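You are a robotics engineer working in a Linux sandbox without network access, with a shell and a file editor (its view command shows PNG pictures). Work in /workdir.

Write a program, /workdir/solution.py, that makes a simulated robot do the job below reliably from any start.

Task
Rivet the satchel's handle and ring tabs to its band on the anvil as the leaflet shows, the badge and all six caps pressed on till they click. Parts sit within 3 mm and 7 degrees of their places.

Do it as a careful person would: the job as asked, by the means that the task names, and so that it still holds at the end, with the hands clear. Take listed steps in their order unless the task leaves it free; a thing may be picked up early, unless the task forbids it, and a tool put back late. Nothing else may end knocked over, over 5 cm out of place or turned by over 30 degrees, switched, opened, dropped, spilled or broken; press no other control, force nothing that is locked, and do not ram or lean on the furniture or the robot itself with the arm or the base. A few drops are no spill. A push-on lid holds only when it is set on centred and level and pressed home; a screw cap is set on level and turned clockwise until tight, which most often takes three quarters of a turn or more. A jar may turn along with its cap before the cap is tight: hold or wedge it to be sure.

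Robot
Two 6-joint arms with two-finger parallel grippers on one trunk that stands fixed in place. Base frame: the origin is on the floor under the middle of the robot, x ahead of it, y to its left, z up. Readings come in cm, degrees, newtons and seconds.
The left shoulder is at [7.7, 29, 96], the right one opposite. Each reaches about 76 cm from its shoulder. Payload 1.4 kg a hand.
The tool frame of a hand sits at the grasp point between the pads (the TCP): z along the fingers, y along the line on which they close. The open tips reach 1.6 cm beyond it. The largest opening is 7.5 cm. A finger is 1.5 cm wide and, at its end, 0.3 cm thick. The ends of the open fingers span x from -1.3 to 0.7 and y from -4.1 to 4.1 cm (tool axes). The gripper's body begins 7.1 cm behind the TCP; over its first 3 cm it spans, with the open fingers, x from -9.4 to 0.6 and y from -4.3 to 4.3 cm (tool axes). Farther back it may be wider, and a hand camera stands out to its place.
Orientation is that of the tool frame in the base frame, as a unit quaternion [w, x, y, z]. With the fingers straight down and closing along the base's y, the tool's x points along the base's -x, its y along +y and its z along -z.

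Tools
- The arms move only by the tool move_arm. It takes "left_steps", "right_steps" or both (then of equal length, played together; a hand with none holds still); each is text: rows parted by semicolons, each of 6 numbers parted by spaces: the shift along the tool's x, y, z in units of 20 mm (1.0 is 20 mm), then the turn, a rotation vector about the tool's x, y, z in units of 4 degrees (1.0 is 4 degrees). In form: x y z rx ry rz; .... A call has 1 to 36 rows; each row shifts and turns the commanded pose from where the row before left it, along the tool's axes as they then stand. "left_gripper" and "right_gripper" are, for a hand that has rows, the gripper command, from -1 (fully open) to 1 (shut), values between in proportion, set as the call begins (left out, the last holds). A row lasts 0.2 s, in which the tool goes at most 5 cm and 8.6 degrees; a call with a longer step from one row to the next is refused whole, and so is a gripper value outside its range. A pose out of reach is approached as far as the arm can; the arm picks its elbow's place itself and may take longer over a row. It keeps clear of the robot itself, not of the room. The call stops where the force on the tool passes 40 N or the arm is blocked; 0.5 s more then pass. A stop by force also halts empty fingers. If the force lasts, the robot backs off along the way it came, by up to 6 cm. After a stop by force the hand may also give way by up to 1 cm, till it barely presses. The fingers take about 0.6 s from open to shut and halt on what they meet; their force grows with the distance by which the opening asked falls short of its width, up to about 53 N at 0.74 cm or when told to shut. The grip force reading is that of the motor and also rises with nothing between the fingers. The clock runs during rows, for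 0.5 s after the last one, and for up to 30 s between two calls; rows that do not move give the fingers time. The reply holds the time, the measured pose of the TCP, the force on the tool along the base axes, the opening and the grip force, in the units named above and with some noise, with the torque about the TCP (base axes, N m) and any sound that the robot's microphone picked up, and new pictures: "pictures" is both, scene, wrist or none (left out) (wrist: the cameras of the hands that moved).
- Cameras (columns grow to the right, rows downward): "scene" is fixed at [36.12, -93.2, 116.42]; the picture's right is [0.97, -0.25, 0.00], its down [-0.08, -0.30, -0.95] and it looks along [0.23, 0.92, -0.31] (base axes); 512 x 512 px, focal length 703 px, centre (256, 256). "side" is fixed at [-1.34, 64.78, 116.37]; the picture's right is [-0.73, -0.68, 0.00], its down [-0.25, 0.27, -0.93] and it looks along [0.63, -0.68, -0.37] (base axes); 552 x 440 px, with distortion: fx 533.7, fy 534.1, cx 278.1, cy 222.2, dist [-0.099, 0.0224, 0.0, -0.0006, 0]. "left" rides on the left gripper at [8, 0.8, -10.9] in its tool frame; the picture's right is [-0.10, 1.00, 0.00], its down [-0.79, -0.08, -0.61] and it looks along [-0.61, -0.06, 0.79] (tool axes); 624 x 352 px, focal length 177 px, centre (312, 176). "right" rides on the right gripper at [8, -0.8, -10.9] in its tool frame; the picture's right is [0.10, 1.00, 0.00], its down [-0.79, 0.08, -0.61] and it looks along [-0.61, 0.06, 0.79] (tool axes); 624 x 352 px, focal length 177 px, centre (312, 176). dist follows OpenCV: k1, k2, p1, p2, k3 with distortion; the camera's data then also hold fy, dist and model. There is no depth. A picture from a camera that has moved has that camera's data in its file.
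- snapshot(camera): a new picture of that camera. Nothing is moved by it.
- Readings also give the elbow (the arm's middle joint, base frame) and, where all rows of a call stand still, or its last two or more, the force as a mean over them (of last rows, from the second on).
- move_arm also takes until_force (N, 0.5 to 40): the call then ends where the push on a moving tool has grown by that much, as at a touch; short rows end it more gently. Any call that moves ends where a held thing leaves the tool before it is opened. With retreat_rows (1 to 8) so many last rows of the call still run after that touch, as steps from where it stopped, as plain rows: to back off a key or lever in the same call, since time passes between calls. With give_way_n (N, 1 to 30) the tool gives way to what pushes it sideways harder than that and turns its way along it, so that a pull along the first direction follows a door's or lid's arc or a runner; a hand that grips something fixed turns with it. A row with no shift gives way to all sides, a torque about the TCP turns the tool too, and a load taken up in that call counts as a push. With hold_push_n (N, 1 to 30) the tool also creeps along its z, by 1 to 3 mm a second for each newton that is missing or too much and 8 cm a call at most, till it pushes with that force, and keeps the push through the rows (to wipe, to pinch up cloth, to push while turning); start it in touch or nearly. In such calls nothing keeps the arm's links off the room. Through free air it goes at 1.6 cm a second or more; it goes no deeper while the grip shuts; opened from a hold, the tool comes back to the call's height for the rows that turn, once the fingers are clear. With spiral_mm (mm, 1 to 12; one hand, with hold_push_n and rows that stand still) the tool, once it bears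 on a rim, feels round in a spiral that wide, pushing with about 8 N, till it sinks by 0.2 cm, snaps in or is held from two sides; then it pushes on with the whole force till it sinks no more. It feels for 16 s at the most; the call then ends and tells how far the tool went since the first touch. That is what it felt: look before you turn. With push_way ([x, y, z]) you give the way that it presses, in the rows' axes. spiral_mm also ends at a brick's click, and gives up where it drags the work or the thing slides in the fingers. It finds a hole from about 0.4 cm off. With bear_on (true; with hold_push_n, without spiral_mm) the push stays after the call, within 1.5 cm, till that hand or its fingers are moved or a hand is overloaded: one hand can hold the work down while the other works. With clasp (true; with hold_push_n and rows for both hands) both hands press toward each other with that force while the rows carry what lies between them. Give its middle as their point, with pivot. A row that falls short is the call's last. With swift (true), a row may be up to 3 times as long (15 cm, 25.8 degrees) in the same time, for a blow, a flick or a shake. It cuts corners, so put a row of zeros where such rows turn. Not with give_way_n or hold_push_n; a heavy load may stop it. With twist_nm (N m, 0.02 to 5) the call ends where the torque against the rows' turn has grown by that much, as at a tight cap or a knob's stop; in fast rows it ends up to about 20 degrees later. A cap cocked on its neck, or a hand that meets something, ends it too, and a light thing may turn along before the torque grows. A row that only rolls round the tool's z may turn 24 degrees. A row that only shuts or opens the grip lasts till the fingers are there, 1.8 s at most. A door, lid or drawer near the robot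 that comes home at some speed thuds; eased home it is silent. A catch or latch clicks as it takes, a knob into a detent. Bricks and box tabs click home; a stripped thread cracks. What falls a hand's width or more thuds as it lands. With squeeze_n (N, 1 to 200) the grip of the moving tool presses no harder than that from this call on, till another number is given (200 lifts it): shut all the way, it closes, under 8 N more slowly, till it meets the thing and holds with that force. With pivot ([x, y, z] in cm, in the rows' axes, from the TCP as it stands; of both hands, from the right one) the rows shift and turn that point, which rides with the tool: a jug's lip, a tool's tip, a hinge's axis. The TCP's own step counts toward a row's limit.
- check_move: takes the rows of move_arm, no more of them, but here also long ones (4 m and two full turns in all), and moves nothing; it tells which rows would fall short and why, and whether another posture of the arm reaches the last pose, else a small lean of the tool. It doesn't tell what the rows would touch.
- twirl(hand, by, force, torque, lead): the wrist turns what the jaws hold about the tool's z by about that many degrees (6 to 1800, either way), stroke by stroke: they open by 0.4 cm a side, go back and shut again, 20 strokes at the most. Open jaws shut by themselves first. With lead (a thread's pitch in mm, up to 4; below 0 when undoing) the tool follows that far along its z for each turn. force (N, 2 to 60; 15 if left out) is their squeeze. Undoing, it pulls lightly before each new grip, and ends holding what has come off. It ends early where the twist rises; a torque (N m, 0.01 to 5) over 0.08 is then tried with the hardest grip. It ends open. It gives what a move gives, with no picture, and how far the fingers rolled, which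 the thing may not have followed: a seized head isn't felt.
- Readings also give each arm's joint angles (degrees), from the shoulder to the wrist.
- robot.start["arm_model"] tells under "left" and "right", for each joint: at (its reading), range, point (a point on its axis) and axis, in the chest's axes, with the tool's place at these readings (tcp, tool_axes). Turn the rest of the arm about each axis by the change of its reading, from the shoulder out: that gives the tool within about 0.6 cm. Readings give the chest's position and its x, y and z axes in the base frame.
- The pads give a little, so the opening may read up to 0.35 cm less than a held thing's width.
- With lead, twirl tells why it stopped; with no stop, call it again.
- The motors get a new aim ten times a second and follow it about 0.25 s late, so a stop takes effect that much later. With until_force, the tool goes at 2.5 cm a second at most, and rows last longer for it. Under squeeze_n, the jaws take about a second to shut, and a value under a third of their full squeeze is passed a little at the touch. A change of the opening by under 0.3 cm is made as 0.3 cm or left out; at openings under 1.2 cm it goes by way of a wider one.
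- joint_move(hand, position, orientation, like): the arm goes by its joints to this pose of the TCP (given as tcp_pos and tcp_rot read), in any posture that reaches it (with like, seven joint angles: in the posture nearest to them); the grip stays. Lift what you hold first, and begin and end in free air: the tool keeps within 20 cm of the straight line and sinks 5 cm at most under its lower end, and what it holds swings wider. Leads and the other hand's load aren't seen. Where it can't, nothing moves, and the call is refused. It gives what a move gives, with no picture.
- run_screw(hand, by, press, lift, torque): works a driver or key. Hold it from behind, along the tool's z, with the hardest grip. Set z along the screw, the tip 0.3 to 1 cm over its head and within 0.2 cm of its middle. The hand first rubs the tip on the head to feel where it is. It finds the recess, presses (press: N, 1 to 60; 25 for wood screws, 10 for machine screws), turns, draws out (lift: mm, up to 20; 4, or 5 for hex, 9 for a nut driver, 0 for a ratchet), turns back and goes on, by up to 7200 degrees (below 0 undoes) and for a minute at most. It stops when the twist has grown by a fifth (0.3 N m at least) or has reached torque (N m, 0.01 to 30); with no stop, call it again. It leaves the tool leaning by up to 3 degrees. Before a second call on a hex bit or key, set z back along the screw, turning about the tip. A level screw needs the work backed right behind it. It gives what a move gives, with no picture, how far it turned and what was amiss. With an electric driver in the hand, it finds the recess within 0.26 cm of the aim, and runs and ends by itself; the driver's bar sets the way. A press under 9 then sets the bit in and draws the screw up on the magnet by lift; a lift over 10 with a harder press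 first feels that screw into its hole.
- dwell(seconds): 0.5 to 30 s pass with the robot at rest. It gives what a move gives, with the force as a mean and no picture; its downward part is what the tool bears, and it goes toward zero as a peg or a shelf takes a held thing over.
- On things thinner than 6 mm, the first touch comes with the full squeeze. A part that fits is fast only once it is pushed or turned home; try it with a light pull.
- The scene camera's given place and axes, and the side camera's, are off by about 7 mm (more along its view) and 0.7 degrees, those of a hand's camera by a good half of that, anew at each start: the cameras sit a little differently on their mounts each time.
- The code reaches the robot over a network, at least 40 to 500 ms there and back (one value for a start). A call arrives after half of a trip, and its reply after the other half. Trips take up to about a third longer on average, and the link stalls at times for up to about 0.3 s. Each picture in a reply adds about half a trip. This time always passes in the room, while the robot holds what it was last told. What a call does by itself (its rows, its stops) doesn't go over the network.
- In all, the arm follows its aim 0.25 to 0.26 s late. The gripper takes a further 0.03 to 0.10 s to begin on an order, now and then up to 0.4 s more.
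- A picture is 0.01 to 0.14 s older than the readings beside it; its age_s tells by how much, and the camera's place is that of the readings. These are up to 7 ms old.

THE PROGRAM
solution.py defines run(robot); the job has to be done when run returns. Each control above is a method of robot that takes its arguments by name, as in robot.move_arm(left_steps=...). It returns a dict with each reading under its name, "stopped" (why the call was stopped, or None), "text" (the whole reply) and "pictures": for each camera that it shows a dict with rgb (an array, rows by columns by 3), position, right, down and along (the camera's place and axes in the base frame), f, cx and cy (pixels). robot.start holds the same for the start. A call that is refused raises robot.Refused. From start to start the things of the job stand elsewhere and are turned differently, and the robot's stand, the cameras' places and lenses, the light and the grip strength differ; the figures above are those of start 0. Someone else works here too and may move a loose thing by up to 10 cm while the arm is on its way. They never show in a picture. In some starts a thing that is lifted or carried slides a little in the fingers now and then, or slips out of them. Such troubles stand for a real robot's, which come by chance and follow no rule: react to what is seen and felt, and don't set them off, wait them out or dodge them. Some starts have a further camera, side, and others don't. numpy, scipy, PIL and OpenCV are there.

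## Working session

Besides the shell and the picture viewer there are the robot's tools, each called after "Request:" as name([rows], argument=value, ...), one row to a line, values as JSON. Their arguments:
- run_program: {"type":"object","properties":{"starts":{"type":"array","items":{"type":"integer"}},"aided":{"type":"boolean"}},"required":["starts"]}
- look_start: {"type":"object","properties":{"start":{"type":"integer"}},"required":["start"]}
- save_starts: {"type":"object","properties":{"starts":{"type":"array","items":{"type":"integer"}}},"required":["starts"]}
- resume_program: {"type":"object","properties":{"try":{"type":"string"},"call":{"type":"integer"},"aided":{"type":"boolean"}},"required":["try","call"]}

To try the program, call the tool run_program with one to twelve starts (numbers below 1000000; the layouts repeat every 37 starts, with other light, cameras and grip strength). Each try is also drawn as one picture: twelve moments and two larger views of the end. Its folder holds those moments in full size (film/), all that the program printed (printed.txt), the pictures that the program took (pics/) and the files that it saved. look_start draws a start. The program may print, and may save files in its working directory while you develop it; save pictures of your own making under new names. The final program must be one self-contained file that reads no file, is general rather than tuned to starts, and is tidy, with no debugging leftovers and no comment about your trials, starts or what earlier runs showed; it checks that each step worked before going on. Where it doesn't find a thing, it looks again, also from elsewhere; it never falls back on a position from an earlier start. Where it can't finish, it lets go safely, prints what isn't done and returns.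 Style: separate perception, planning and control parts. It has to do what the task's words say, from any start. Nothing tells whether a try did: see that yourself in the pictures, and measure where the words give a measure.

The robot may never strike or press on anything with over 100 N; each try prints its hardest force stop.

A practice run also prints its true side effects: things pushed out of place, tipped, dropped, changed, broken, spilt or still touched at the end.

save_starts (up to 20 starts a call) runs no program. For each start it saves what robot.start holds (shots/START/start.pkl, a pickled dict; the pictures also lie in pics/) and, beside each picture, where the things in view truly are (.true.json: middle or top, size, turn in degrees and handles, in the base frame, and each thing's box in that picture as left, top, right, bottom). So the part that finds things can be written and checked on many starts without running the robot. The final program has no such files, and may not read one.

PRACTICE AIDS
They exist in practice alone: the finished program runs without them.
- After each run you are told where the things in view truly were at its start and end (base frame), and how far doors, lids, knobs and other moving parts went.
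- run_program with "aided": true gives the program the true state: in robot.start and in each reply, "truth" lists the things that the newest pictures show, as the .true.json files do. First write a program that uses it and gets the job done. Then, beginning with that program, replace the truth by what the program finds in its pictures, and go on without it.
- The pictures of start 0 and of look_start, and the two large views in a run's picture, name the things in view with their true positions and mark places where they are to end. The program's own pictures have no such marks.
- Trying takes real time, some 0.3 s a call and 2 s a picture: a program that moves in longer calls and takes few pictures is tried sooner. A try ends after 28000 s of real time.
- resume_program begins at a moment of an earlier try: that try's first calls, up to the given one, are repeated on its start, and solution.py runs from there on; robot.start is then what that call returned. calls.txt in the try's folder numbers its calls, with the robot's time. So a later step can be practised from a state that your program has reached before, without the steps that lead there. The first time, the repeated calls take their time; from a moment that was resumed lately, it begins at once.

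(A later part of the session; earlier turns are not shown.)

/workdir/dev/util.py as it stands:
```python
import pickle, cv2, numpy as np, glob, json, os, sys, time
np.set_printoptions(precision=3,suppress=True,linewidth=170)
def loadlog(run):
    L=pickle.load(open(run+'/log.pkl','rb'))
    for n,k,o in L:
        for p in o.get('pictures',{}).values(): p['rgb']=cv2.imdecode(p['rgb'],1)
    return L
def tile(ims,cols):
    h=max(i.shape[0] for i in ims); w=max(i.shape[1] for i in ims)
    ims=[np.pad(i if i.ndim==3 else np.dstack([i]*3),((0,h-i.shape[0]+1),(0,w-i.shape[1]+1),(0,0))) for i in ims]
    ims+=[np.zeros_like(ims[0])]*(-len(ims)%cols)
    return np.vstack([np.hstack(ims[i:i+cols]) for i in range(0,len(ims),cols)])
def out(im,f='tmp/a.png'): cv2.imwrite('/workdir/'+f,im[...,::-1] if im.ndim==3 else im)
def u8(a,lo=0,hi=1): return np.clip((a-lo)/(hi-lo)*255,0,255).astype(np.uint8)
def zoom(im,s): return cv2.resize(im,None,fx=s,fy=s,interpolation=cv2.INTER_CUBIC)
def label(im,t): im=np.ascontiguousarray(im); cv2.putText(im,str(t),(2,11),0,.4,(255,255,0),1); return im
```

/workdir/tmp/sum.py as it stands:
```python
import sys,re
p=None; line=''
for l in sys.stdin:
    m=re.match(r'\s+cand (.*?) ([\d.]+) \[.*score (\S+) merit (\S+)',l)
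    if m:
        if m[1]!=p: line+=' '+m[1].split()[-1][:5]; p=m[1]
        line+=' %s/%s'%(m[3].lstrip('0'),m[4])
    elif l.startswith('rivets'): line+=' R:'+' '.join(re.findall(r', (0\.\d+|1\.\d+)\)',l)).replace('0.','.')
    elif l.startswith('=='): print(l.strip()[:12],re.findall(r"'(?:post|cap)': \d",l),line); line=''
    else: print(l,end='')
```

```bash
cd /workdir && cat src/23_find.py src/26_survey.py
```

```text
def ramp(values, low, high):
    return np.clip((values - low) / (high - low), 0, 1)


# How much colours, given by their channels, look like a material, from 0 to 1.
MATERIALS = {
    "light": lambda c: ramp(c("grey"), 0, 1.1),
    "gold": lambda c: ramp(c("gold"), 0.08, 0.3),
    "brown": lambda c: ramp(c("gold"), -0.04, -0.15) * ramp(c("grey"), 0.75, 0.55) * ramp(c("red"), 0.03, 0.1),
    "orange": lambda c: ramp(c("red"), 0.16, 0.22) * ramp(c("grey"), 0.45, 0.65),
    "wood": lambda c: ramp(abs(c("red") - 0.13), 0.1, 0.04) * ramp(c("gold"), -0.15, -0.05),
    "green": lambda c: ramp(c("red"), 0.0, -0.12) * ramp(c("gold"), 0.05, 0.2),
    "grey": lambda c: ramp(abs(c("red")), 0.07, 0.03) * ramp(c("grey"), 0.5, 0.75),
}


class Plan:
    """Looks down on the table: the views are laid out on a level of the bench, in cells of a fixed size."""

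    def __init__(self, views, bench, screens=(), cell=0.2, low=(-27, -38), high=(30, 54)):
        self.views, self.bench, self.screens, self.cell, self.mosaics = views, bench, screens, cell, {}
        self.grid = np.stack(np.meshgrid(*(np.arange(a, b, cell) for a, b in zip(low, high))), -1)

    def mosaic(self, material, height):
        """How much each cell looks like the material. Near views count most, and those hardly in
        which a screen may hide the cell."""
        if (material, height) not in self.mosaics:
            points = apply(self.bench, np.dstack([self.grid, np.full(self.grid.shape[:2], height)]))
            total = weights = 0
            for view in self.views:
                pixels, trust = view.project(points), np.full_like(view.clear, 30)
                for body in self.screens:
                    for piece in body.shape.solids:
                        fill(trust, view.project(apply(body.pose, piece.corners)))
                weight = sample(view.clear * trust, pixels, cv2.INTER_NEAREST) * norm(points - view.camera[:3, 3]) ** -3.0
                total = total + weight * MATERIALS[material](functools.partial(channel, view.values("rgb", pixels)))
                weights = weights + weight
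            self.mosaics[material, height] = (total / np.maximum(weights, 1e-9)).astype(np.float32)
        return self.mosaics[material, height]

    def kernel(self, yaw, inside, reach):
        """A patch turned by yaw that averages over the cells where inside(along, across) holds."""
        ticks = np.arange(-int(reach / self.cell), int(reach / self.cell) + 1) * self.cell
        turned = (ticks + 1j * ticks[:, None]) * np.exp(-1j * np.radians(yaw))
        patch = inside(turned.real, turned.imag).astype(np.float32)
        return patch / patch.sum()

    def search(self, shape, level, count, known, stands=()):
        """The best (score, pose) pairs for a shape on this level, beside the known bodies and over the stands."""
        terms, yaws, reach = PATTERNS[shape]
        best, best_yaws = -np.inf, 0
        for yaw in yaws:
            scores = sum(weight * cv2.filter2D(self.mosaic(material, level + height), -1, self.kernel(yaw, inside, reach),
                                               borderType=cv2.BORDER_REPLICATE) for weight, material, height, inside in terms)
            best, best_yaws = np.maximum(best, scores), np.where(scores > best, yaw, best_yaws)
        taken = np.zeros(self.grid.shape[:2], np.uint8)
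        for body in known:
            for piece in body.shape.solids:
                corners = apply(inverse(self.bench) @ body.pose, piece.corners)
                fill(taken, (corners[:, :2] - self.grid[0, 0]) / self.cell)
        best, found = best - cv2.dilate(taken, np.ones((9, 9))), []
        for stand in stands:
            best -= norm(self.grid - apply(inverse(self.bench), stand.place)[:2]) > stand.shape.radius
        for _ in range(count):
            cell = np.unravel_index(best.argmax(), best.shape)
            found.append((best[cell], self.bench @ pose((*self.grid[cell], level), best_yaws[cell] * Z)))
            best[norm(self.grid - self.grid[cell]) < 2.5] = -np.inf
        return found


def box(half_length, half_width, x=0.0, y=0.0):
    return lambda along, across: (abs(along - x) < half_length) & (abs(across - y) < half_width)


def rim(inner, outer):
    return lambda along, across: box(*outer)(along, across) & ~box(*inner)(along, across)


def mirrored(inside):
    return lambda along, across: inside(abs(along), abs(across))


def round_posts(inner, outer):
    def inside(along, across):
        distance = np.hypot(abs(along[..., None] - POST_PLACES).min(-1), across)
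        return (inner <= distance) & (distance < outer)
    return inside


# What each kind of thing looks like from above: its terms, each a weight, a material, a height
# and a region; the yaws at which it may stand; and how far the terms reach.
PATTERNS = {
    ANVIL: ([(1, "light", 2.6, box(13.5, 0.9)), (-2, "light", 0.8, rim((14.2, 1.3), (15, 2.9))),
             (1, "light", 0.8, rim((15.3, 3.3), (16.3, 4.3)))], np.arange(20, 161, 2), 17),
    BLOCK: ([(1, "wood", 1.2, box(5.8, 7.8)), (-1, "wood", 1.2, rim((6.3, 8.3), (8, 10)))], np.arange(0, 180, 3), 13),
    BAND: ([(1, "orange", 0.3, box(14, 1.8)), (-1, "orange", 0.3, rim((14.4, 2.2), (15.6, 3.2)))],
           np.arange(-90, 90, 2), 16),
    STRIP: ([(-1, "light", 0.15, round_posts(0, 0.25)), (1, "light", 0.15, round_posts(0.45, 1.0)),
             (0.4, "grey", 0.15, box(13, 1.2)), (-0.3, "grey", 0.15, mirrored(box(8, 0.3, 0, 1.9)))],
            np.arange(-90, 90, 1.5), 14),
    HANDLE: ([(0.7, "brown", 0.3, mirrored(box(2.2, 1.0, 8.2))), (0.3, "brown", 4.6, box(2, 0.6)),
              (-0.7, "brown", 0.3, mirrored(lambda a, b: (a > 7) & rim((10.9, 1.5), (11.8, 2.4))(a, b)))],
             np.arange(0, 180, 3), 12.5),
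    TAB: ([(0.6, "brown", 0.3, box(0.9, 0.9, 0.1)), (0.3, "gold", 2.7, box(0.2, 0.7, 1.6)),
           (0.3, "gold", 1.4, lambda a, b: box(0.2, 0.2, 1.6, 1.35)(a, abs(b))),
           (-0.6, "brown", 0.3, lambda a, b: (a < 0.8) & rim((1.2, 1.3), (1.8, 1.9))(a, b))], np.arange(0, 360, 10), 2.7),
    BADGE: ([(0.5, "green", 0.75, box(0.55, 0.25)), (0.5, "gold", 0.6, mirrored(box(0.3, 0.35, 1.4))),
             (-0.5, "gold", 0.6, rim((2.1, 1.1), (2.5, 1.7)))], np.arange(0, 180, 7.5), 3.1),
}


def refine(body, views, blockers=(), reaches=(3, 2, 1.5)):
    """Fits the body's pose to its outlines; returns the share of them that was found in place."""
    for reach in reaches:
        sightings = [trace(view, body, reach, blockers) for view in views]
        adjust(sightings, [body], tolerance=reach / 2.5)
    return match_of(sightings)


def refine_from(starts, body, views, blockers, spread, enough=0.75):
    """Fits the body's pose from each of the starts until one matches well; keeps the best."""
    best = (-1, None)
    for start in starts:
        body.pose = start
        body.expect(spread)
        best = max(best, (refine(body, views, blockers, (4, 3, 2, 1.5, 1.5)), body.pose), key=lambda pair: pair[0])
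        if best[0] > enough:
            break
    body.pose = best[1]
    return best[0]


def likely_poses(body, views, blockers, poses, axes, count=3):
    """Yields those of the poses, each shifted by up to 1.2 cm along two axes, that suit the views best."""
    shifts = np.array(list(itertools.product(np.arange(-12, 13) / 10, repeat=2))) @ axes
    scores, shown = np.zeros((2, len(poses), len(shifts)))
    for view in views:
        placed = outer_frame(view, body)
        inward = inverse(view.camera) @ placed @ inverse(body.pose)
        offsets = shifts @ inward[:3, :3].T
        for look, points, _, normals in outline_samples(view, body, blockers, spacing=2 + body.shape.radius / 4):
            steps = normals * np.maximum(0.06 * view.scale(apply(placed, points)), 1)[:, None]
            for k, each in enumerate(poses):
                pixels = view.pixels(apply(inward @ each, points) + offsets[:, None])
                inside, outside = view.values(look[0], pixels - steps), view.values(look[0], pixels + steps)
                clear = sample(view.clear, pixels, cv2.INTER_NEAREST)
                scores[k] += np.sum(np.sqrt(ramp(contrast(look, inside, outside), 0.02, 0.3)) * clear, 1)
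                shown[k] += clear.sum(1)
    scores = scores / np.maximum(shown, 0.7 * shown.max() + 1) - 0.03 * norm(shifts)
    for _ in range(count):
        k, j = np.unravel_index(scores.argmax(), scores.shape)
        scores[max(k - 2, 0):k + 3, norm(shifts - shifts[j]) < 0.35] = -np.inf
        yield shifted(poses[k], shifts[j])


def refit(body, match_at, poses, axes, views, blockers, doubt):
    """Fits the body's pose from where it was, or from a likely pose if that matches better by
    more than the doubt; returns the match."""
    start = body.pose
    fits = [(match_at(start), body.pose)]
    if fits[0][0] < 1 - doubt:
        body.pose = start
        fits += [(match_at(each), body.pose) for each in list(likely_poses(body, views[:2], blockers, poses, axes))]
    match, body.pose = max(fits, key=lambda fit: fit[0] + doubt * (fit is fits[0]))
    body.fits = [round(float(f[0]), 2) for f in fits]  #D
    return match


def refind(body, views, blockers):
    """Fits the pose of a standing part anew, also if it has been nudged; returns how well that matches."""
    spins = body.shape in ROUND and tilt_of(body.pose) % 140 < 40
    sweep = 0 if spins else min(50 / body.shape.radius, 20)

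    def match_at(start):
        body.pose = start
        body.expect((0.15, 0.15, 0.02, 0, 0, sweep / 6))
        match = refine(body, views, blockers, (4, 3, 2, 1.5))
        return min(match, 0.2 + least_match([trace(view, body, 1.5, blockers) for view in views], body))

    poses = [nudged(body.pose, np.r_[0 * Z, turn * Z]) for turn in np.unique(np.linspace(-sweep, sweep, 15))]
    return refit(body, match_at, poses, np.array([X, Y]), views, blockers, 0.1)


def track(body, view, blockers):
    """Fits the pose of a held part, also if it has slid between the fingers; returns how well that matches."""
    def match_at(start):
        body.pose = start
        body.expect((0.1, 0.03, 0.06, 1, 2, 0) if body.shape in ROUND else (0.1, 0.03, 0.08, 0.5, 0.7, 0.5))
        return refine(body, [view], blockers, (3, 2, 1.5))

    pivot = pose((0.2, 0, FINGER_END - 0.5))
    turns = np.linspace(-1, 1, 21) * min(130 / body.shape.radius, 30) * (body.shape not in ROUND)
    poses = [pivot @ pose(turn=turn * Y) @ inverse(pivot) @ body.pose for turn in np.unique(turns)]
    return refit(body, match_at, poses, np.array([X, Z]), [view], blockers, 0.3 if body.shape in ROUND else 0.05)


def best_views(views, place, blockers, count, radius=0.55):
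    """The views that show most of a small thing at this place, and largest."""
    probes = place + radius * np.array([X, -X, Y, -Y, Z, 0 * Z])
    merits = [np.mean(view.shows(probes) & ~hidden(view, probes, blockers)) ** 3 * view.scale(place)
              if view.shows(place) else 0 for view in views]
    return [views[i] for i in np.argsort(merits)[::-1][:count] if merits[i] > 0.3 * max(merits)]


def gold_match(body, views):
    """How well a gold body's silhouette explains the gold round it, from 1 down."""
    misfit = total = 1e-6
    bores = []
    for view in views:
        middle = apply(body.pose, body.shape.middle)
        half = int(1.25 * view.scale(middle) * norm(view.rays(view.project(middle))) + 3)
        corner = np.round(view.project(middle)) - half
        drawn = np.zeros((8 * half, 8 * half), np.uint8)
        for piece in body.shape.solids:
            fill(drawn, (view.project(apply(body.pose, piece.corners)) - corner + 0.5) * 4 - 0.5, 255)
        drawn = cv2.resize(drawn.astype(np.float32) / 255, None, None, 0.25, 0.25, cv2.INTER_AREA)
        drawn = cv2.GaussianBlur(drawn, (0, 0), 0.8)
        pixels = np.dstack(np.meshgrid(*[np.arange(2 * half)] * 2)) + corner
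        usable = sample(view.clear, pixels) * (cv2.dilate(drawn, np.ones((5, 5))) > 0.02)
        gold = np.clip((view.values("gold", pixels) - 0.05) / 0.38, 0, 1)
        misfit, total = misfit + np.sum(usable * (gold - drawn) ** 2), total + np.sum(usable * drawn ** 2)
        if body.shape is CAP and unit(view.camera[:3, 3] - body.place) @ body.pose[:3, 2] < -0.4:
            face = apply(body.pose, np.vstack([prism(circle(0.44), 0), prism(circle(0.06), 0)]))
            ring, bore = view.values("grey", view.project(face)).reshape(2, -1).mean(1)
            bores.append(0.4 * ((ring - bore) / max(ring, 0.1) - 0.12))
    return 1 - misfit / total + np.sum(bores) / len(views)


# Each way that a post or cap can rest: the turn of its axis from upright, the height of its
# origin, and the point of its axis that looks like its middle.
RESTS = [(POST, 0, 0.0, 0.45), (POST, 106, 0.53, 0.5), (CAP, 0, 0.0, 0.45), (CAP, 90, 0.6, 0.45),
         (CAP, 180, 0.95, 0.45)]


def identify(place, level, views, blockers, rests=RESTS):
    """The post or cap, resting on this level, that best explains the gold at this place."""
    best = (-np.inf, None)
    for shape, tilt, height, middle in rests:
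        options = []
        for yaw in np.arange(0, 360, 22.5) if tilt % 180 else [0]:
            guess = pose(turn=yaw * Z) @ pose(turn=tilt * Y)
            guess[:3, 3] = *(place - middle * guess[:3, 2])[:2], level + height
            options.append(Body(shape, guess, (1, 1, 0.03, 0, 0, 20 * (tilt % 180 > 0))))
        body = max(options, key=lambda option: gold_match(option, views))
        refine(body, views, blockers, (2, 1.5, 1.5))
        best = max(best, (gold_match(body, views) - 0.015 * (tilt > 0), body), key=lambda pair: pair[0])
    return best


def reidentify(body, views, blockers):
    """What a post or cap turns out to be in these views, and how well that explains them."""
    level = apply(body.pose, body.shape.corners)[:, 2].min()
    return identify(triangulate(views, np.r_[apply(body.pose, 0.45 * Z)[:2], level + 0.45]), level, views, blockers)


def level_at(place, supports):
    """The height of the top of whatever lies under this place."""
    level = TABLE
    for body in supports:
        inward = inverse(body.pose)
        for piece in body.shape.solids:
            start, end = apply(inward, [(*place[:2], TABLE + 10), (*place[:2], TABLE)])
            level = max(level, TABLE + 10 * (1 - piece.crossed(start, end[None], 0)[0]))
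    return TABLE + ANVIL_PLATE if abs(level - TABLE - 0.58) < 0.05 else level


def find_rivets(views, supports, blockers, known):
    """The posts and caps that the views show besides the known ones, the surest first."""
    spots = [(view, pixel) for view in views for pixel in gold_spots(view)]
    spots.sort(key=lambda spot: -spot[0].scale(spot[0].on_level(spot[1], TABLE)))
    found, tried = {}, [apply(body.pose, body.shape.middle) for body in known]
    for view, pixel in spots:
        if any(norm(view.project(place) - pixel) < 0.7 * view.scale(place) for place in tried):
            continue
        best = (0.17, None, None, None)
        for height in np.arange(0, 3.6, 0.4):
            level = level_at(view.on_level(pixel, TABLE + height + 0.45), supports)
            if abs(level - TABLE - height) < 0.21:
                place = view.on_level(pixel, level + 0.45)
                seeing = best_views(views, place, blockers, 6)
                golds = [other.values("gold", other.project(place)) for other in seeing]
                if len(seeing) > 1 and np.percentile(golds, 30) > best[0]:
                    best = (np.percentile(golds, 30), place, level, seeing)
        _, place, level, seeing = best
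        if place is not None:
            place = triangulate(seeing, place)
            tried.append(place)
            score, body = identify(place, level, seeing, blockers)
            if score > 0.6 and all(norm(body.place - other.place) > 0.7 for other in (*found, *known)):
                found[body] = score
    print('rivets', [(b.shape.name, b.place.round(1), round(tilt_of(b.pose)), round(float(q), 2)) for b, q in found.items()])  #D
    return sorted(found, key=found.get, reverse=True)


def triangulate(views, place):
    """Moves a place on its level to the middle of the gold that the views show round it."""
    ticks = np.linspace(-0.8, 0.8, 17)
    around = np.dstack([*np.meshgrid(ticks, ticks), np.zeros((17, 17))]).reshape(-1, 3)
    for _ in range(2):
        gold = np.mean([np.clip(view.values("gold", view.project(place + around)), 0, 0.4)
                        for view in views], 0)
        weight = np.maximum(gold - 0.5 * gold.max(), 0) + 1e-9
        place = place + weight @ around / weight.sum()
    return place




FLAT = (1, 1, 0, 0, 0, 4)  # the spread of a thing that stands on a known level

# How many there are of each of the larger parts, and the levels on which to look for them.
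LARGE_PARTS = {BAND: (1, (RACK_TOP, 0)), STRIP: (1, (RACK_TOP, 0)), HANDLE: (1, (0,)),
               BADGE: (1, (STAND_TOP, 0)), TAB: (2, (0, BLOCK_TOP))}
HOLDERS = {BAND: RACK, STRIP: RACK, BADGE: STAND, TAB: BLOCK}

# The least sum of pattern score and outline match at which a thing counts as found.
MERITS = {ANVIL: 1.0, BLOCK: 1.2, BAND: 1.3, STRIP: 1.1, HANDLE: 1.0, BADGE: 1.3, TAB: 1.1}


def find_large(plan, shape, levels, scene):
    """The thing of this shape that the plan shows best, besides the known ones; None if there is none."""
    known = [body for body in scene.loose + scene.placed if body.holder is None]
    stands = [body for body in scene.fixtures if body.shape is HOLDERS.get(shape)]
    for level in levels:
        merits = {}
        for score, guess in plan.search(shape, level, 3, known, stands * (level > 0)):
            if score > 0.2:
                body = Body(shape, guess, FLAT)
                merits[body] = score + refine(body, plan.views, scene.bodies(), (4, 3, 2))
        print('  cand', shape.name, level, [(b.place[:2].round(), round(float(m), 2)) for b, m in merits.items()])  #D
        if merits and max(merits.values()) > MERITS[shape]:
            return max(merits, key=merits.get)
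        scene.hints += [body.place for body in merits if merits[body] > MERITS[shape] - 0.15]
    return None


def find_stand(body, views, scene):
    """Adds the rack or stand on which a part was found, if it is not known yet."""
    shape, height, sides = {BADGE: (STAND, STAND_TOP, [0]), BAND: (RACK, RACK_TOP, [-3.25, 3.25])}[body.shape]
    if body.place[2] > TABLE + 1 and all(other.shape is not shape for other in scene.fixtures):
        stands = [Body(shape, body.pose @ pose((0, side, -height)), FLAT) for side in sides]
        scene.fixtures.append(max(stands, key=lambda stand: refine(stand, views, scene.bodies(), (4, 3, 2))))


def find_missing_parts(scene, plan):
    for shape, (count, levels) in LARGE_PARTS.items():
        for _ in range(count - scene.count(shape)):
            for body in filter(None, [find_large(plan, shape, levels, scene)]):
                scene.loose.append(body)
                if shape in (BADGE, BAND):
                    find_stand(body, plan.views, scene)


def find_missing_rivets(scene, views):
    missing = 2 * len(POST_PLACES) - scene.count(*ROUND)
    if missing > 0:
        known = [body for body in scene.standing() if body.shape in ROUND]
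        blockers = [body for body in scene.standing() if body.shape not in ROUND]
        scene.loose += find_rivets(views, scene.supports(), blockers, known)[:missing]


def calibrate_on(bodies, views, blockers, reaches, marks=(), spots=()):
    """Fits the eyes' errors, the views and the bodies together."""
    eyes = list({view.eye: 0 for view in views})
    for reach in reaches:
        outlines = [trace(view, body, reach, blockers, noise=1) for view in views for body in bodies
                    if body.shape.radius > 5 or view.shows(body.place) and view.scale(body.place) > 6]
        adjust([*spots, *outlines], [*bodies, *marks], views, eyes, tolerance=reach / 3)


def read_scene(views):
    """Calibrates the eyes on the views of a first survey, and finds the larger things on the table."""
    scene = Scene()
    for eye in {view.eye: 0 for view in views}:
        fit_fingers(eye, [view for view in views if view.eye is eye])
    marks, spots = calibrate_on_spots(views)
    scene.anvil = find_large(Plan(views, pose(TABLE * Z), (), 0.25, (22, -36), (76, 42)), ANVIL, [0], scene)
    if scene.anvil is None:
        raise Trouble("the anvil is not to be seen")
    scene.fixtures.append(scene.anvil)
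    for view in views:
        view.eye.bench = scene.bench
        view.balance()
    calibrate_on([scene.anvil], views, [], (3, 2, 1.5), marks, spots)
    plan = Plan(views, scene.bench, [scene.anvil])
    scene.fixtures += filter(None, [find_large(plan, BLOCK, [0], scene)])
    find_missing_parts(scene, plan)
    calibrate_on([body for body in scene.bodies() if body.shape.radius > 5 and body.shape is not RACK],
                 views, scene.bodies(), (2, 1.5), marks, spots)
    for body in scene.loose:
        refine(body, views, scene.bodies(), (2, 1.5))
    return scene


def recalibrate(scene, views):
    """Improves the eyes' errors with everything that has been found since the first survey."""
    bodies = [body for body in scene.bodies() if body.shape not in (RACK, STAND) and tilt_of(body.pose) < 5]
    for body in bodies:
        body.expect((1, 1, 0, 0, 0, 0 if body.shape in ROUND else 4))
    calibrate_on(bodies, views, scene.bodies(), (2, 1.5))


def is_gone(body, views, scene):
    """Whether the views show that a loose part is not where it is thought to be."""
    middle, others = apply(body.pose, body.shape.middle), scene.standing(body)
    seeing = [view for view in best_views(views, middle, others, 4) if view.scale(middle) > 6]
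    if not seeing:
        return False
    if body.shape in ROUND:
        return reidentify(body, seeing, others)[0] < 0.45
    return refind(body, seeing, others) < 0.5


def take_stock(scene, views):
    """Forgets the loose parts that the views show to be gone, and looks for all that are missing."""
    scene.hints = []
    if not views:
        return
    print('gone', [(b.shape.name, b.place) for b in scene.loose if is_gone(b, views, scene)])  #D
    scene.loose = [body for body in scene.loose if not is_gone(body, views, scene)]
    find_missing_parts(scene, Plan(views, scene.bench, [scene.anvil, *scene.placed]))
    find_missing_rivets(scene, views)


# How far a part that was put in its place may be from there: across, up and tilted.
LEEWAY = {POST: (0.25, 0.3, 7), CAP: (0.25, 0.2, 14), BADGE: (0.16, 0.2, 12), TAB: (0.25, 0.25, 6),
          STRIP: (0.3, 0.3, 5), BAND: (0.3, 0.3, 5), HANDLE: (0.3, 0.3, 5)}
YAW_LEEWAY = 4.5


def measure(body, home, views, blockers):
    """Fits the pose of a part that should be at home; tells whether it is there at all."""
    tilt = {POST: 15, CAP: 10, BADGE: 10, TAB: 5}.get(body.shape, 3)
    spread = (0.3, 0.3, 0.1 if body.shape is POST else 0.3, tilt, tilt, 0 if body.shape in ROUND else tilt)
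    match = refine_from([shifted(home, height * Z) for height in (0, 0.5, 1.0)], body, views, blockers, spread, 0.6)
    body.match = match  #D
    return match > 0.4


def sits_well(body, home, ends):
    """Whether a part is near enough to its home, also at these ends of it."""
    across, up, tilt = LEEWAY[body.shape]
    misses = apply(body.pose, ends) - apply(home, ends)
    return (norm(misses[:, :2]).max() < across and misses[:, 2].max() < up and tilt_of(body.pose) < tilt
            and (body.shape in ROUND or abs(twist_between(home, body.pose)[5]) < YAW_LEEWAY))


def measure_level(body, home, views, blockers):
    """Fits the pose of a part that is known to have the height and tilt of its home; returns the match."""
    body.pose = levelled(body.pose, home)
    body.expect((0.2, 0.2, 0, 0, 0, 0 if body.shape in ROUND else 2))
    return refine(body, views, blockers, (2, 1.5))
```

```bash
cd /workdir; ls runs | tail -15; ls runs/040_start3; cat dev/sum.py dev/asm.py dev/off.py
```

```text
038_start9
039_start3
039_start9
040_start0
040_start1
040_start13
040_start16
040_start2
040_start25
040_start3
040_start31
040_start4
040_start5
040_start8
040_start9
calls.txt
dev.txt
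end.pkl
film
film.png
log.txt
pics
printed.txt
solution.py
survey.pkl
v
import sys,glob,re,collections
for d in sorted(glob.glob('/workdir/runs/%s_start*'%sys.argv[1]),key=lambda d:int(d.split('start')[1])):
    try: L=open(d+'/dev.txt').read().split('\n')
    except Exception: print(d,'no log'); continue
    done=[l for l in L if l.startswith('STEP DONE')]
    dabs=' '.join(l.split()[1][0]+l.split()[-1] for l in L if 'DABS' in l)
    snaps=' '.join(('' if 'HELD' in l else 'tip')+l.split()[1][0]+('' if l.split()[2]=='True' else 'NO')+l.split()[3] for l in L if l.strip().startswith('SNAP'))
    print('==',d.split('_')[1],'steps',len(done),done[-1][done[-1].index('call'):] if done else '','| relays',sum(l.startswith('RELAY') for l in L),'lost',sum(l.startswith('LOST') for l in L),'refused',sum('  refused' in l for l in L),'| dabs',dabs,'| snaps',snaps)
    T=[l[8:].replace(' is not where it should be',' astray').replace(' call ','@')[:60] for l in L if l.startswith('TROUBLE')]
    if T: print('   ','; '.join(T))
    for l in L:
        if l.startswith(('Stopped','TRAVEL')) or 'Error' in l: print('   ',l[:200])
import sys; exec(open('/workdir/dev/off.py').read())
d='/workdir/runs/'+sys.argv[1]; lo,hi=int(sys.argv[2]),int(sys.argv[3]); names=sys.argv[4].split(',') if len(sys.argv)>4 else ['band']; last=None
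for f in sorted(glob.glob(d+'/v/*.pkl')):
    n=int(f[-8:-4])
    if not lo<=n<=hi: continue
    S=load(f); T=[t for t in S['truth'] or [] if any(m in t['name'] for m in names)]
    s=' | '.join('%s %s y%d t%d'%(t['name'][-5:],t['centre'],t['yaw'],t['tilt']) for t in T)
    if s!=last: print(n,s)
    last=s
import sys; sys.path.insert(0,'/workdir/dev')
from util import *
for f in sorted(glob.glob('/workdir/src/*.py')): exec(compile(open(f).read(),f,'exec'))
def getviews(run):
    L=loadlog(run); st=L[0][2]; eyes={h:Eye(h,st) for h in('left','right')}
    V=[View(eyes[h],o) for n,k,o in L[1:] for h in o.get('pictures',{}) if h in eyes]
    return L,eyes,V
def truth(k):
    T={}
    for f in glob.glob('/workdir/shots/%d/pics/*.true.json'%(k%37)):
        for t in json.load(open(f))['things']: T[(t['name'],tuple(t['centre']))]=t
    return list(T.values())
def rect(v,T,ea,eb,res,ch=None):
    A,B=np.meshgrid(np.arange(ea[0],ea[1],res)+res/2,np.arange(eb[1],eb[0],-res)-res/2)
    uv=v.project(apply(T,np.dstack([A,B,0*A])))
    return sample(v.raw if ch is None else channel(v.raw/v.white,ch),uv,cv2.INTER_CUBIC),sample(v.clear,uv,cv2.INTER_NEAREST)
S9=[0,1,2,3,4,5,8,14,17,22,28,35]
def draw(v,bodies,s=3,box=None,blockers=(),found=True,reach=2):
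    im=zoom(v.raw,s).copy(); U=[]
    for b in bodies:
        for look,P,uv,n in outline_samples(v,b,blockers):
            U.append(uv)
            for p in uv: cv2.circle(im,tuple(((p+.5)*s-.5).round().astype(int)),0 if s<6 else 1,(255,0,0),-1)
    if box is not None:
        if np.isscalar(box):
            c=np.vstack(U).mean(0) if U else v.project(outer_frame(v,bodies[0])[:3,3]); c=np.clip(c,box,[624-box,352-box]); box=(c[0]-box,c[1]-box,c[0]+box,c[1]+box)
        x0,y0,x1,y1=[int(a)*s for a in box]; im=im[y0:y1,x0:x1]
    return im
def calib(V):
    eyes=list({v.eye:0 for v in V})
    marks,S=calibrate_on_spots(V); A=Body(ANVIL,Plan(V,.25,(22,-36),(72,42)).search(*PATTERNS[ANVIL])[0][1],(1,1,.0,0,0,2))
    for r in (4,3): adjust([trace(v,A,r) for v in V],[A],tolerance=r/2)
    for r in (3,2,1.5,1.5):
        T=[trace(v,A,r,noise=1) for v in V]; adjust(S+T,[A]+marks,V,eyes,tolerance=r/3)
    return A,marks,S,T
def facing(v,o,ext,res,ch=None):
    d=unit(o-v.camera[:3,3]); a=unit(np.cross(d,Z)); b=np.cross(a,d)
    return rect(v,frame(o,a,b,-d),(-ext,ext),(-ext,ext),res,ch)[0]
def nearest(V,p,k):
    return sorted([v for v in V if v.shows(p+np.array([[1,1,0],[-1,-1,0],[1,-1,1],[-1,1,1]])*.7).all()],key=lambda v:-v.scale(p))[:k]
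def loadC(k):
    C=pickle.load(open('/workdir/tmp/C.pkl','rb'))[k]; L,eyes,V=getviews('/workdir/runs/010_start%d'%k)
    for h in eyes: eyes[h].errors=C['errors'][h]; eyes[h].grip=C['grip'][h]
    for v,s in zip(V,C['slack']): v.slack=s; v.update()
    return eyes,V,Body(ANVIL,C['anvil'],(1,1,0,0,0,2))
def tr(k,name): return [t for t in truth(k) if name in t['name']]
def blend(V,F,ea,eb,res,power=6,top=None):
    A,B=np.meshgrid(np.arange(ea[0],ea[1],res)+res/2,np.arange(eb[1],eb[0],-res)-res/2); P=apply(F,np.dstack([A,B,0*A])); tot=wt=0
    for v in V:
        uv=v.project(P); d=v.camera[:3,3]-P; w=sample(cv2.erode(v.clear,np.ones((5,5))),uv,cv2.INTER_NEAREST)*(v.scale(P)/10*np.clip(unit(d)@F[:3,2],0,1))**power*(((P-v.camera[:3,3])@v.camera[:3,2])>2)
        tot=tot+w[...,None]*sample(v.raw,uv,cv2.INTER_CUBIC)/v.white; wt=wt+w
    return tot/np.maximum(wt,1e-12)[...,None]
def ticks(im,ea,eb,res):
    im=np.ascontiguousarray(im)
    for a in range(int(np.ceil(ea[0])),int(ea[1])+1):
        x=int((a-ea[0])/res); cv2.line(im,(x,0),(x,6 if a%5 else 14),(255,255,0))
    for b in range(int(np.ceil(eb[0])),int(eb[1])+1):
        y=int((eb[1]-b)/res); cv2.line(im,(0,y),(6 if b else 14,y),(255,255,0))
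    return im
SHAPES={s.name:s for s in (ANVIL,STRIP,BAND,RACK,HANDLE,TAB,BADGE,STAND,POST,CAP,BLOCK)}
def loadB(k):
    eyes,V,A=loadC(k); C=pickle.load(open('/workdir/tmp/C.pkl','rb'))[k]
    return eyes,V,[Body(SHAPES[n],p,s) for n,p,s in C['bodies']]
def infront(v,b,sc=5): return b.shape.radius>5 or (v.shows(b.place) and v.scale(b.place)>sc and (b.place-v.camera[:3,3])@v.camera[:3,2]>3)
exec(open('/workdir/dev/harness.py').read())
print=_b.print
exec(open('/workdir/dev/dbg.py').read())
print=_b.print
```

View /workdir/start0/pics/000_scene.png

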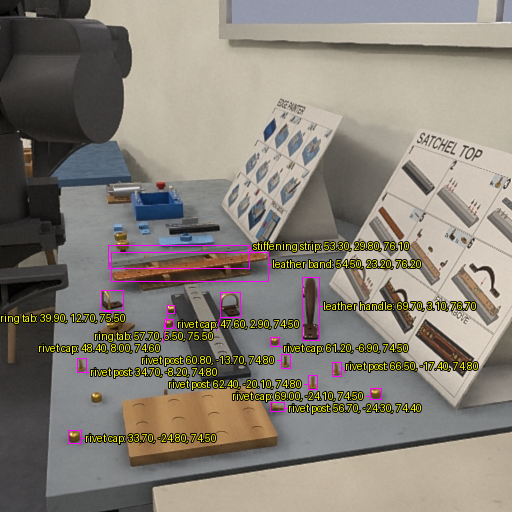

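```bash
cd /workdir && python3 dev/sum.py 040; for s in 3 9; do echo "=== $s"; grep -n "PLAN handle\|PLAN.*handle" runs/040_start$s/dev.txt | head; done; awk '/PLAN.*handle/{f=1} f{print; n++} n>45{exit}' runs/040_start3/dev.txt | cut -c1-260
```

```text
== start0 steps 4 call 387 real 1269 | relays 2 lost 0 refused 0 | dabs p4 p3 p3 p5 p2 p2 s5 b4 b1 b17 b27 b1 b5 b1 | snaps bNO33 bNO33 bNO36 bNO36 bNO39
    a post astray@80; the badge does not go into its place@497; the badge does not go into its place@626; a badge astray@704; a badge astray@722
        if s.n==LIMIT: raise RuntimeError('call limit')
    RuntimeError: call limit
== start1 steps 4 call 344 real 1190 | relays 0 lost 0 refused 0 | dabs p4 p2 p25 p1 p3 p3 p2 s5 b6 b32 | snaps bNO39
    a post astray@177; the badge does not go into its place@405; the badge does not go into its place@476; the badge does not go into its place@549; the badge does not go into its place@623; the badge does not go into its place@699; the badge does not go into its place@773
        if s.n==LIMIT: raise RuntimeError('call limit')
    RuntimeError: call limit
== start2 steps 9 call 629 real 2600 | relays 1 lost 1 refused 0 | dabs p20 p2 p3 p8 p4 p2 s10 b6 b5 b26 b2 b1 b1 r1 r1 h13 | snaps bNO39 bNO39 bNO39 bNO39 tipb20
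    the left arm was stopped on its way@271; a strip astray@272; the badge does not go into its place@506; a handle astray@674
    TRAVEL ['stopped in row 8 (left hand): the held thing left the tool; the commanded pose is now the measured one']
        if s.n==LIMIT: raise RuntimeError('call limit')
    RuntimeError: call limit
== start3 steps 7 call 458 real 1592 | relays 1 lost 0 refused 0 | dabs p28 p2 p4 p3 p3 p3 s9 b4 b2 b2 b10 r1 r1 h2 | snaps bNO39 bNO39 tipb25
    a handle astray@491
        if s.n==LIMIT: raise RuntimeError('call limit')
    RuntimeError: call limit
== start4 steps 4 call 317 real 1201 | relays 0 lost 1 refused 5 | dabs p4 p4 p2 p3 p1 p3 s9 b5 b2 b1 | snaps bNO39 bNO20
    the badge does not go into its place@392; a badge astray@414; a badge astray@465; a badge astray@489; a badge astray@514; a badge astray@535; the right arm was stopped on its way@540; a badge astray@565
    TRAVEL ["right hand out of reach, approached as far as the arm can: row 23 (row 23: the arm would meet the robot's body; short by 0.6 cm and 0.0 degrees)"]
    Stopped: the badge at 0.0 cm from the anvil's middle does not stay in its place.
== start5 steps 4 call 319 real 1368 | relays 0 lost 0 refused 0 | dabs p3 p4 p3 p4 p3 p2 s4 b2 b18 b23 b22 | snaps bNO20 bNO20
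    a badge astray@461; a badge astray@471; a badge astray@557; a badge astray@643; a badge astray@723; a badge astray@805; a badge astray@893
        if s.n==LIMIT: raise RuntimeError('call limit')
    RuntimeError: call limit
    TRAVEL ["left hand out of reach, approached as far as the arm can: row 9 (row 9: the arm can't take that pose from this posture; short by 2.9 cm and 3.0 degrees)"]
== start8 steps 7 call 581 real 2477 | relays 1 lost 0 refused 0 | dabs p3 p3 p2 p8 p2 p4 s7 b9 b1 b1 b1 b10 r1 r1 h7 | snaps bNO39 bNO39 bNO39 tipb29
    the badge does not go into its place@368; the badge does not go into its place@451; a handle astray@613
        if s.n==LIMIT: raise RuntimeError('call limit')
    RuntimeError: call limit
    TRAVEL ['left hand out of reach, approached as far as the arm can: row 7 (row 7: joint 4 at its end (1 is at the shoulder); short by 1.0 cm and 3.0 degrees)']
== start9 steps 7 call 336 real 1110 | relays 0 lost 0 refused 0 | dabs p3 p2 p4 p4 p3 p3 s5 b3 b5 r1 r1 h3 | snaps b33
    a handle astray@365; no handle can be taken up@852
        if s.n==LIMIT: raise RuntimeError('call limit')
    RuntimeError: call limit
== start13 steps 14 call 803 real 3452 | relays 2 lost 0 refused 12 | dabs p2 p2 p2 p2 p7 p3 s4 b5 b2 b25 b3 b2 b3 r1 r1 h1 c2 c2 c2 c1 c9 c1 c1 | snaps bNO39 bNO39 bNO39 bNO39 tipb33 c20 c20 c25 c29 cNO39 c33 c20
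    the badge does not go into its place@424
== start16 steps 17 call 436 real 1293 | relays 2 lost 0 refused 13 | dabs p7 p15 p6 p3 p3 p3 | snaps 
    a post astray@71; a post astray@198; the right arm was stopped on its way@203; a cap astray@296; no hand gets at a cap@347; no hand gets at a cap@361; no hand gets at a cap@376; no hand gets at a cap@391; no hand gets at a cap@406; no hand gets at a cap@421
    TRAVEL ["stopped in row 23 (right hand): the arm was blocked (arm near the robot's body); the commanded pose is now the measured one"]
    Stopped: no hand gets at a cap.
== start25 steps 0  | relays 1 lost 0 refused 0 | dabs p3 p2 p4 | snaps 
    the post at 12.1 cm from the anvil's middle cannot be looked; the post at 12.1 cm from the anvil's middle cannot be looked; the post at 12.1 cm from the anvil's middle cannot be looked; the post at 12.1 cm from the anvil's middle cannot be looked; the post at 12.1 cm from the anvil's middle cannot be looked; the post at 12.1 cm from the anvil's middle cannot be looked; the post at 12.1 cm from the anvil's middle cannot be looked
    Stopped: the post at 12.1 cm from the anvil's middle cannot be looked at.
== start31 steps 8 call 345 real 1642 | relays 0 lost 0 refused 0 | dabs p2 p2 p3 p1 p3 | snaps 
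    a post astray@141; no hand gets at a post@295; no hand gets at a post@303; no hand gets at a post@310; no hand gets at a post@317; no hand gets at a post@324; no hand gets at a post@331; no hand gets at a post@338
    Stopped: no hand gets at a post.
=== 3
290:PLAN handle at 0.0 cm from handle [63.3 -4.7 73.9]->[46.6  9.1 77.1] right cost 3.2 tilt 41->41 az 73->74 at [ 0.4 -0.4  3.8]
=== 9
200:PLAN handle at 0.0 cm from handle [55.6 14.1 74. ]->[47.   9.3 77.1] left cost 0.6 tilt 21->21 az -86->-87 at [-0.3 -0.1  3.6]
PLAN handle at 0.0 cm from handle [63.3 -4.7 73.9]->[46.6  9.1 77.1] right cost 3.2 tilt 41->41 az 73->74 at [ 0.4 -0.4  3.8]
 seen q 0.94 [ 0.   -0.08  0.02  0.    0.   -0.03] [0.94] T [64.1, -4.8, 76.7] y89 t0
 at grasp q 0.94 err [0.02 0.12 0.01 0.16 0.18 0.08] [-1.06 -0.37  0.14]
 shut w 1.61 of 1.72 []
  in hand [0.09, 0.11, 0.08, 0.1] [-0.13 -0.   -0.02 -0.11 -0.09 -0.49] w 1.61 T-est [0.98 0.07 0.04] t1/0
  in hand [0.12, 0.23, 0.22, 0.18] [ 1.15  0.04 -1.04 -0.34  4.46 -0.53] w 1.61 T-est [ 1.62  1.46 -0.23] t1/4
  in hand [0.2, 0.26, 0.25, 0.23] [ 0.93  0.01 -0.32  0.04 -4.78 -0.42] w 1.61 T-est [1.78 2.58 0.26] t4/4
  in hand [0.22, 0.25, 0.29, 0.35] [ 1.13  0.04 -0.86  0.21 -6.52 -0.23] w 1.61 T-est [ 2.44  4.08 -0.03] t0/5
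   dab [-0.88 -1.58  0.21  0.09 -1.46 -1.6 ] [-0.9 -1.2  0.7] j [-0.26  0.72  0.4  -0.82 -0.29 -0.07]
  in hand [0.32, 0.31, 0.32, 0.28] [ 0.14  0.02 -0.01 -0.09  0.14 -0.22] w 1.61 T-est [ 2.67  4.14 -0.36] t6/0
   dab [ 0.12 -0.04 -0.31  0.18 -0.04 -0.29] [-0.1 -0.5  1.8] j [-0.15  0.55 -0.38 -0.22 -0.15 -0.08]
  DABS handle right 2
 RESULT handle at 0.0 cm from q 0.27 [-0.16 -0.06  0.43  0.04  5.27 -0.23] T [49.7, 13.3, 79.0] y70 t13 call 491
TROUBLE a handle is not where it should be call 491
gone []
  cand handle 0 [(array([52., 15.]), 0.55), (array([50., 21.]), 0.59), (array([49., 13.]), 0.56)]
gone []
  cand handle 0 [(array([51., 16.]), 0.58), (array([51., 14.]), 0.47), (array([49., 18.]), 0.47)]
gone []
  cand handle 0 [(array([49., 14.]), 0.54), (array([50., 18.]), 0.4), (array([77., -1.]), 0.38)]
gone []
  cand handle 0 [(array([49., 13.]), 0.59), (array([50., 16.]), 0.41), (array([77., -1.]), 0.38)]
gone []
  cand handle 0 [(array([49., 12.]), 0.59), (array([50., 15.]), 0.46), (array([77., -1.]), 0.4)]
gone []
  cand handle 0 [(array([50., 13.]), 0.56), (array([50., 15.]), 0.46), (array([76., -1.]), 0.43)]
gone []
  cand handle 0 [(array([49., 13.]), 0.6), (array([50., 16.]), 0.5), (array([76., -1.]), 0.44)]
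gone []
  cand handle 0 [(array([49., 14.]), 0.53), (array([50., 12.]), 0.54), (array([50., 17.]), 0.42)]
gone []
  cand handle 0 [(array([49., 13.]), 0.6), (array([50., 16.]), 0.5), (array([77., -1.]), 0.43)]
gone []
  cand handle 0 [(array([49., 12.]), 0.69), (array([50., 15.]), 0.53), (array([77., -1.]), 0.41)]
ANVIL [46.58  9.12 74.  ] 90.3 call 572 cpu 202 mem ['178704', '167008']
STOCK cap(33.8,-4.2,74.0) cap(58.0,10.6,74.0) cap(36.6,9.3,74.0) cap(29.3,-17.4,74.1) cap(55.0,7.3,74.0) cap(38.4,15.0,74.0)
gone []
  cand handle 0 [(array([51., 15.]), 0.62), (array([49., 13.]), 0.59), (array([53., 13.]), 0.47)]
gone []
  cand handle 0 [(array([51., 15.]), 0.54), (array([49., 13.]), 0.58), (array([49., 17.]), 0.52)]
gone []
  cand handle 0 [(array([49., 14.]), 0.56), (array([50., 18.]), 0.39), (array([76., -1.]), 0.52)]
gone []
  cand handle 0 [(array([49., 13.]), 0.56), (array([50., 15.]), 0.45), (array([77., -0.]), 0.4)]
gone []
  cand handle 0 [(array([49., 13.]), 0.52), (array([50., 16.]), 0.45), (array([77., -0.]), 0.39)]
```

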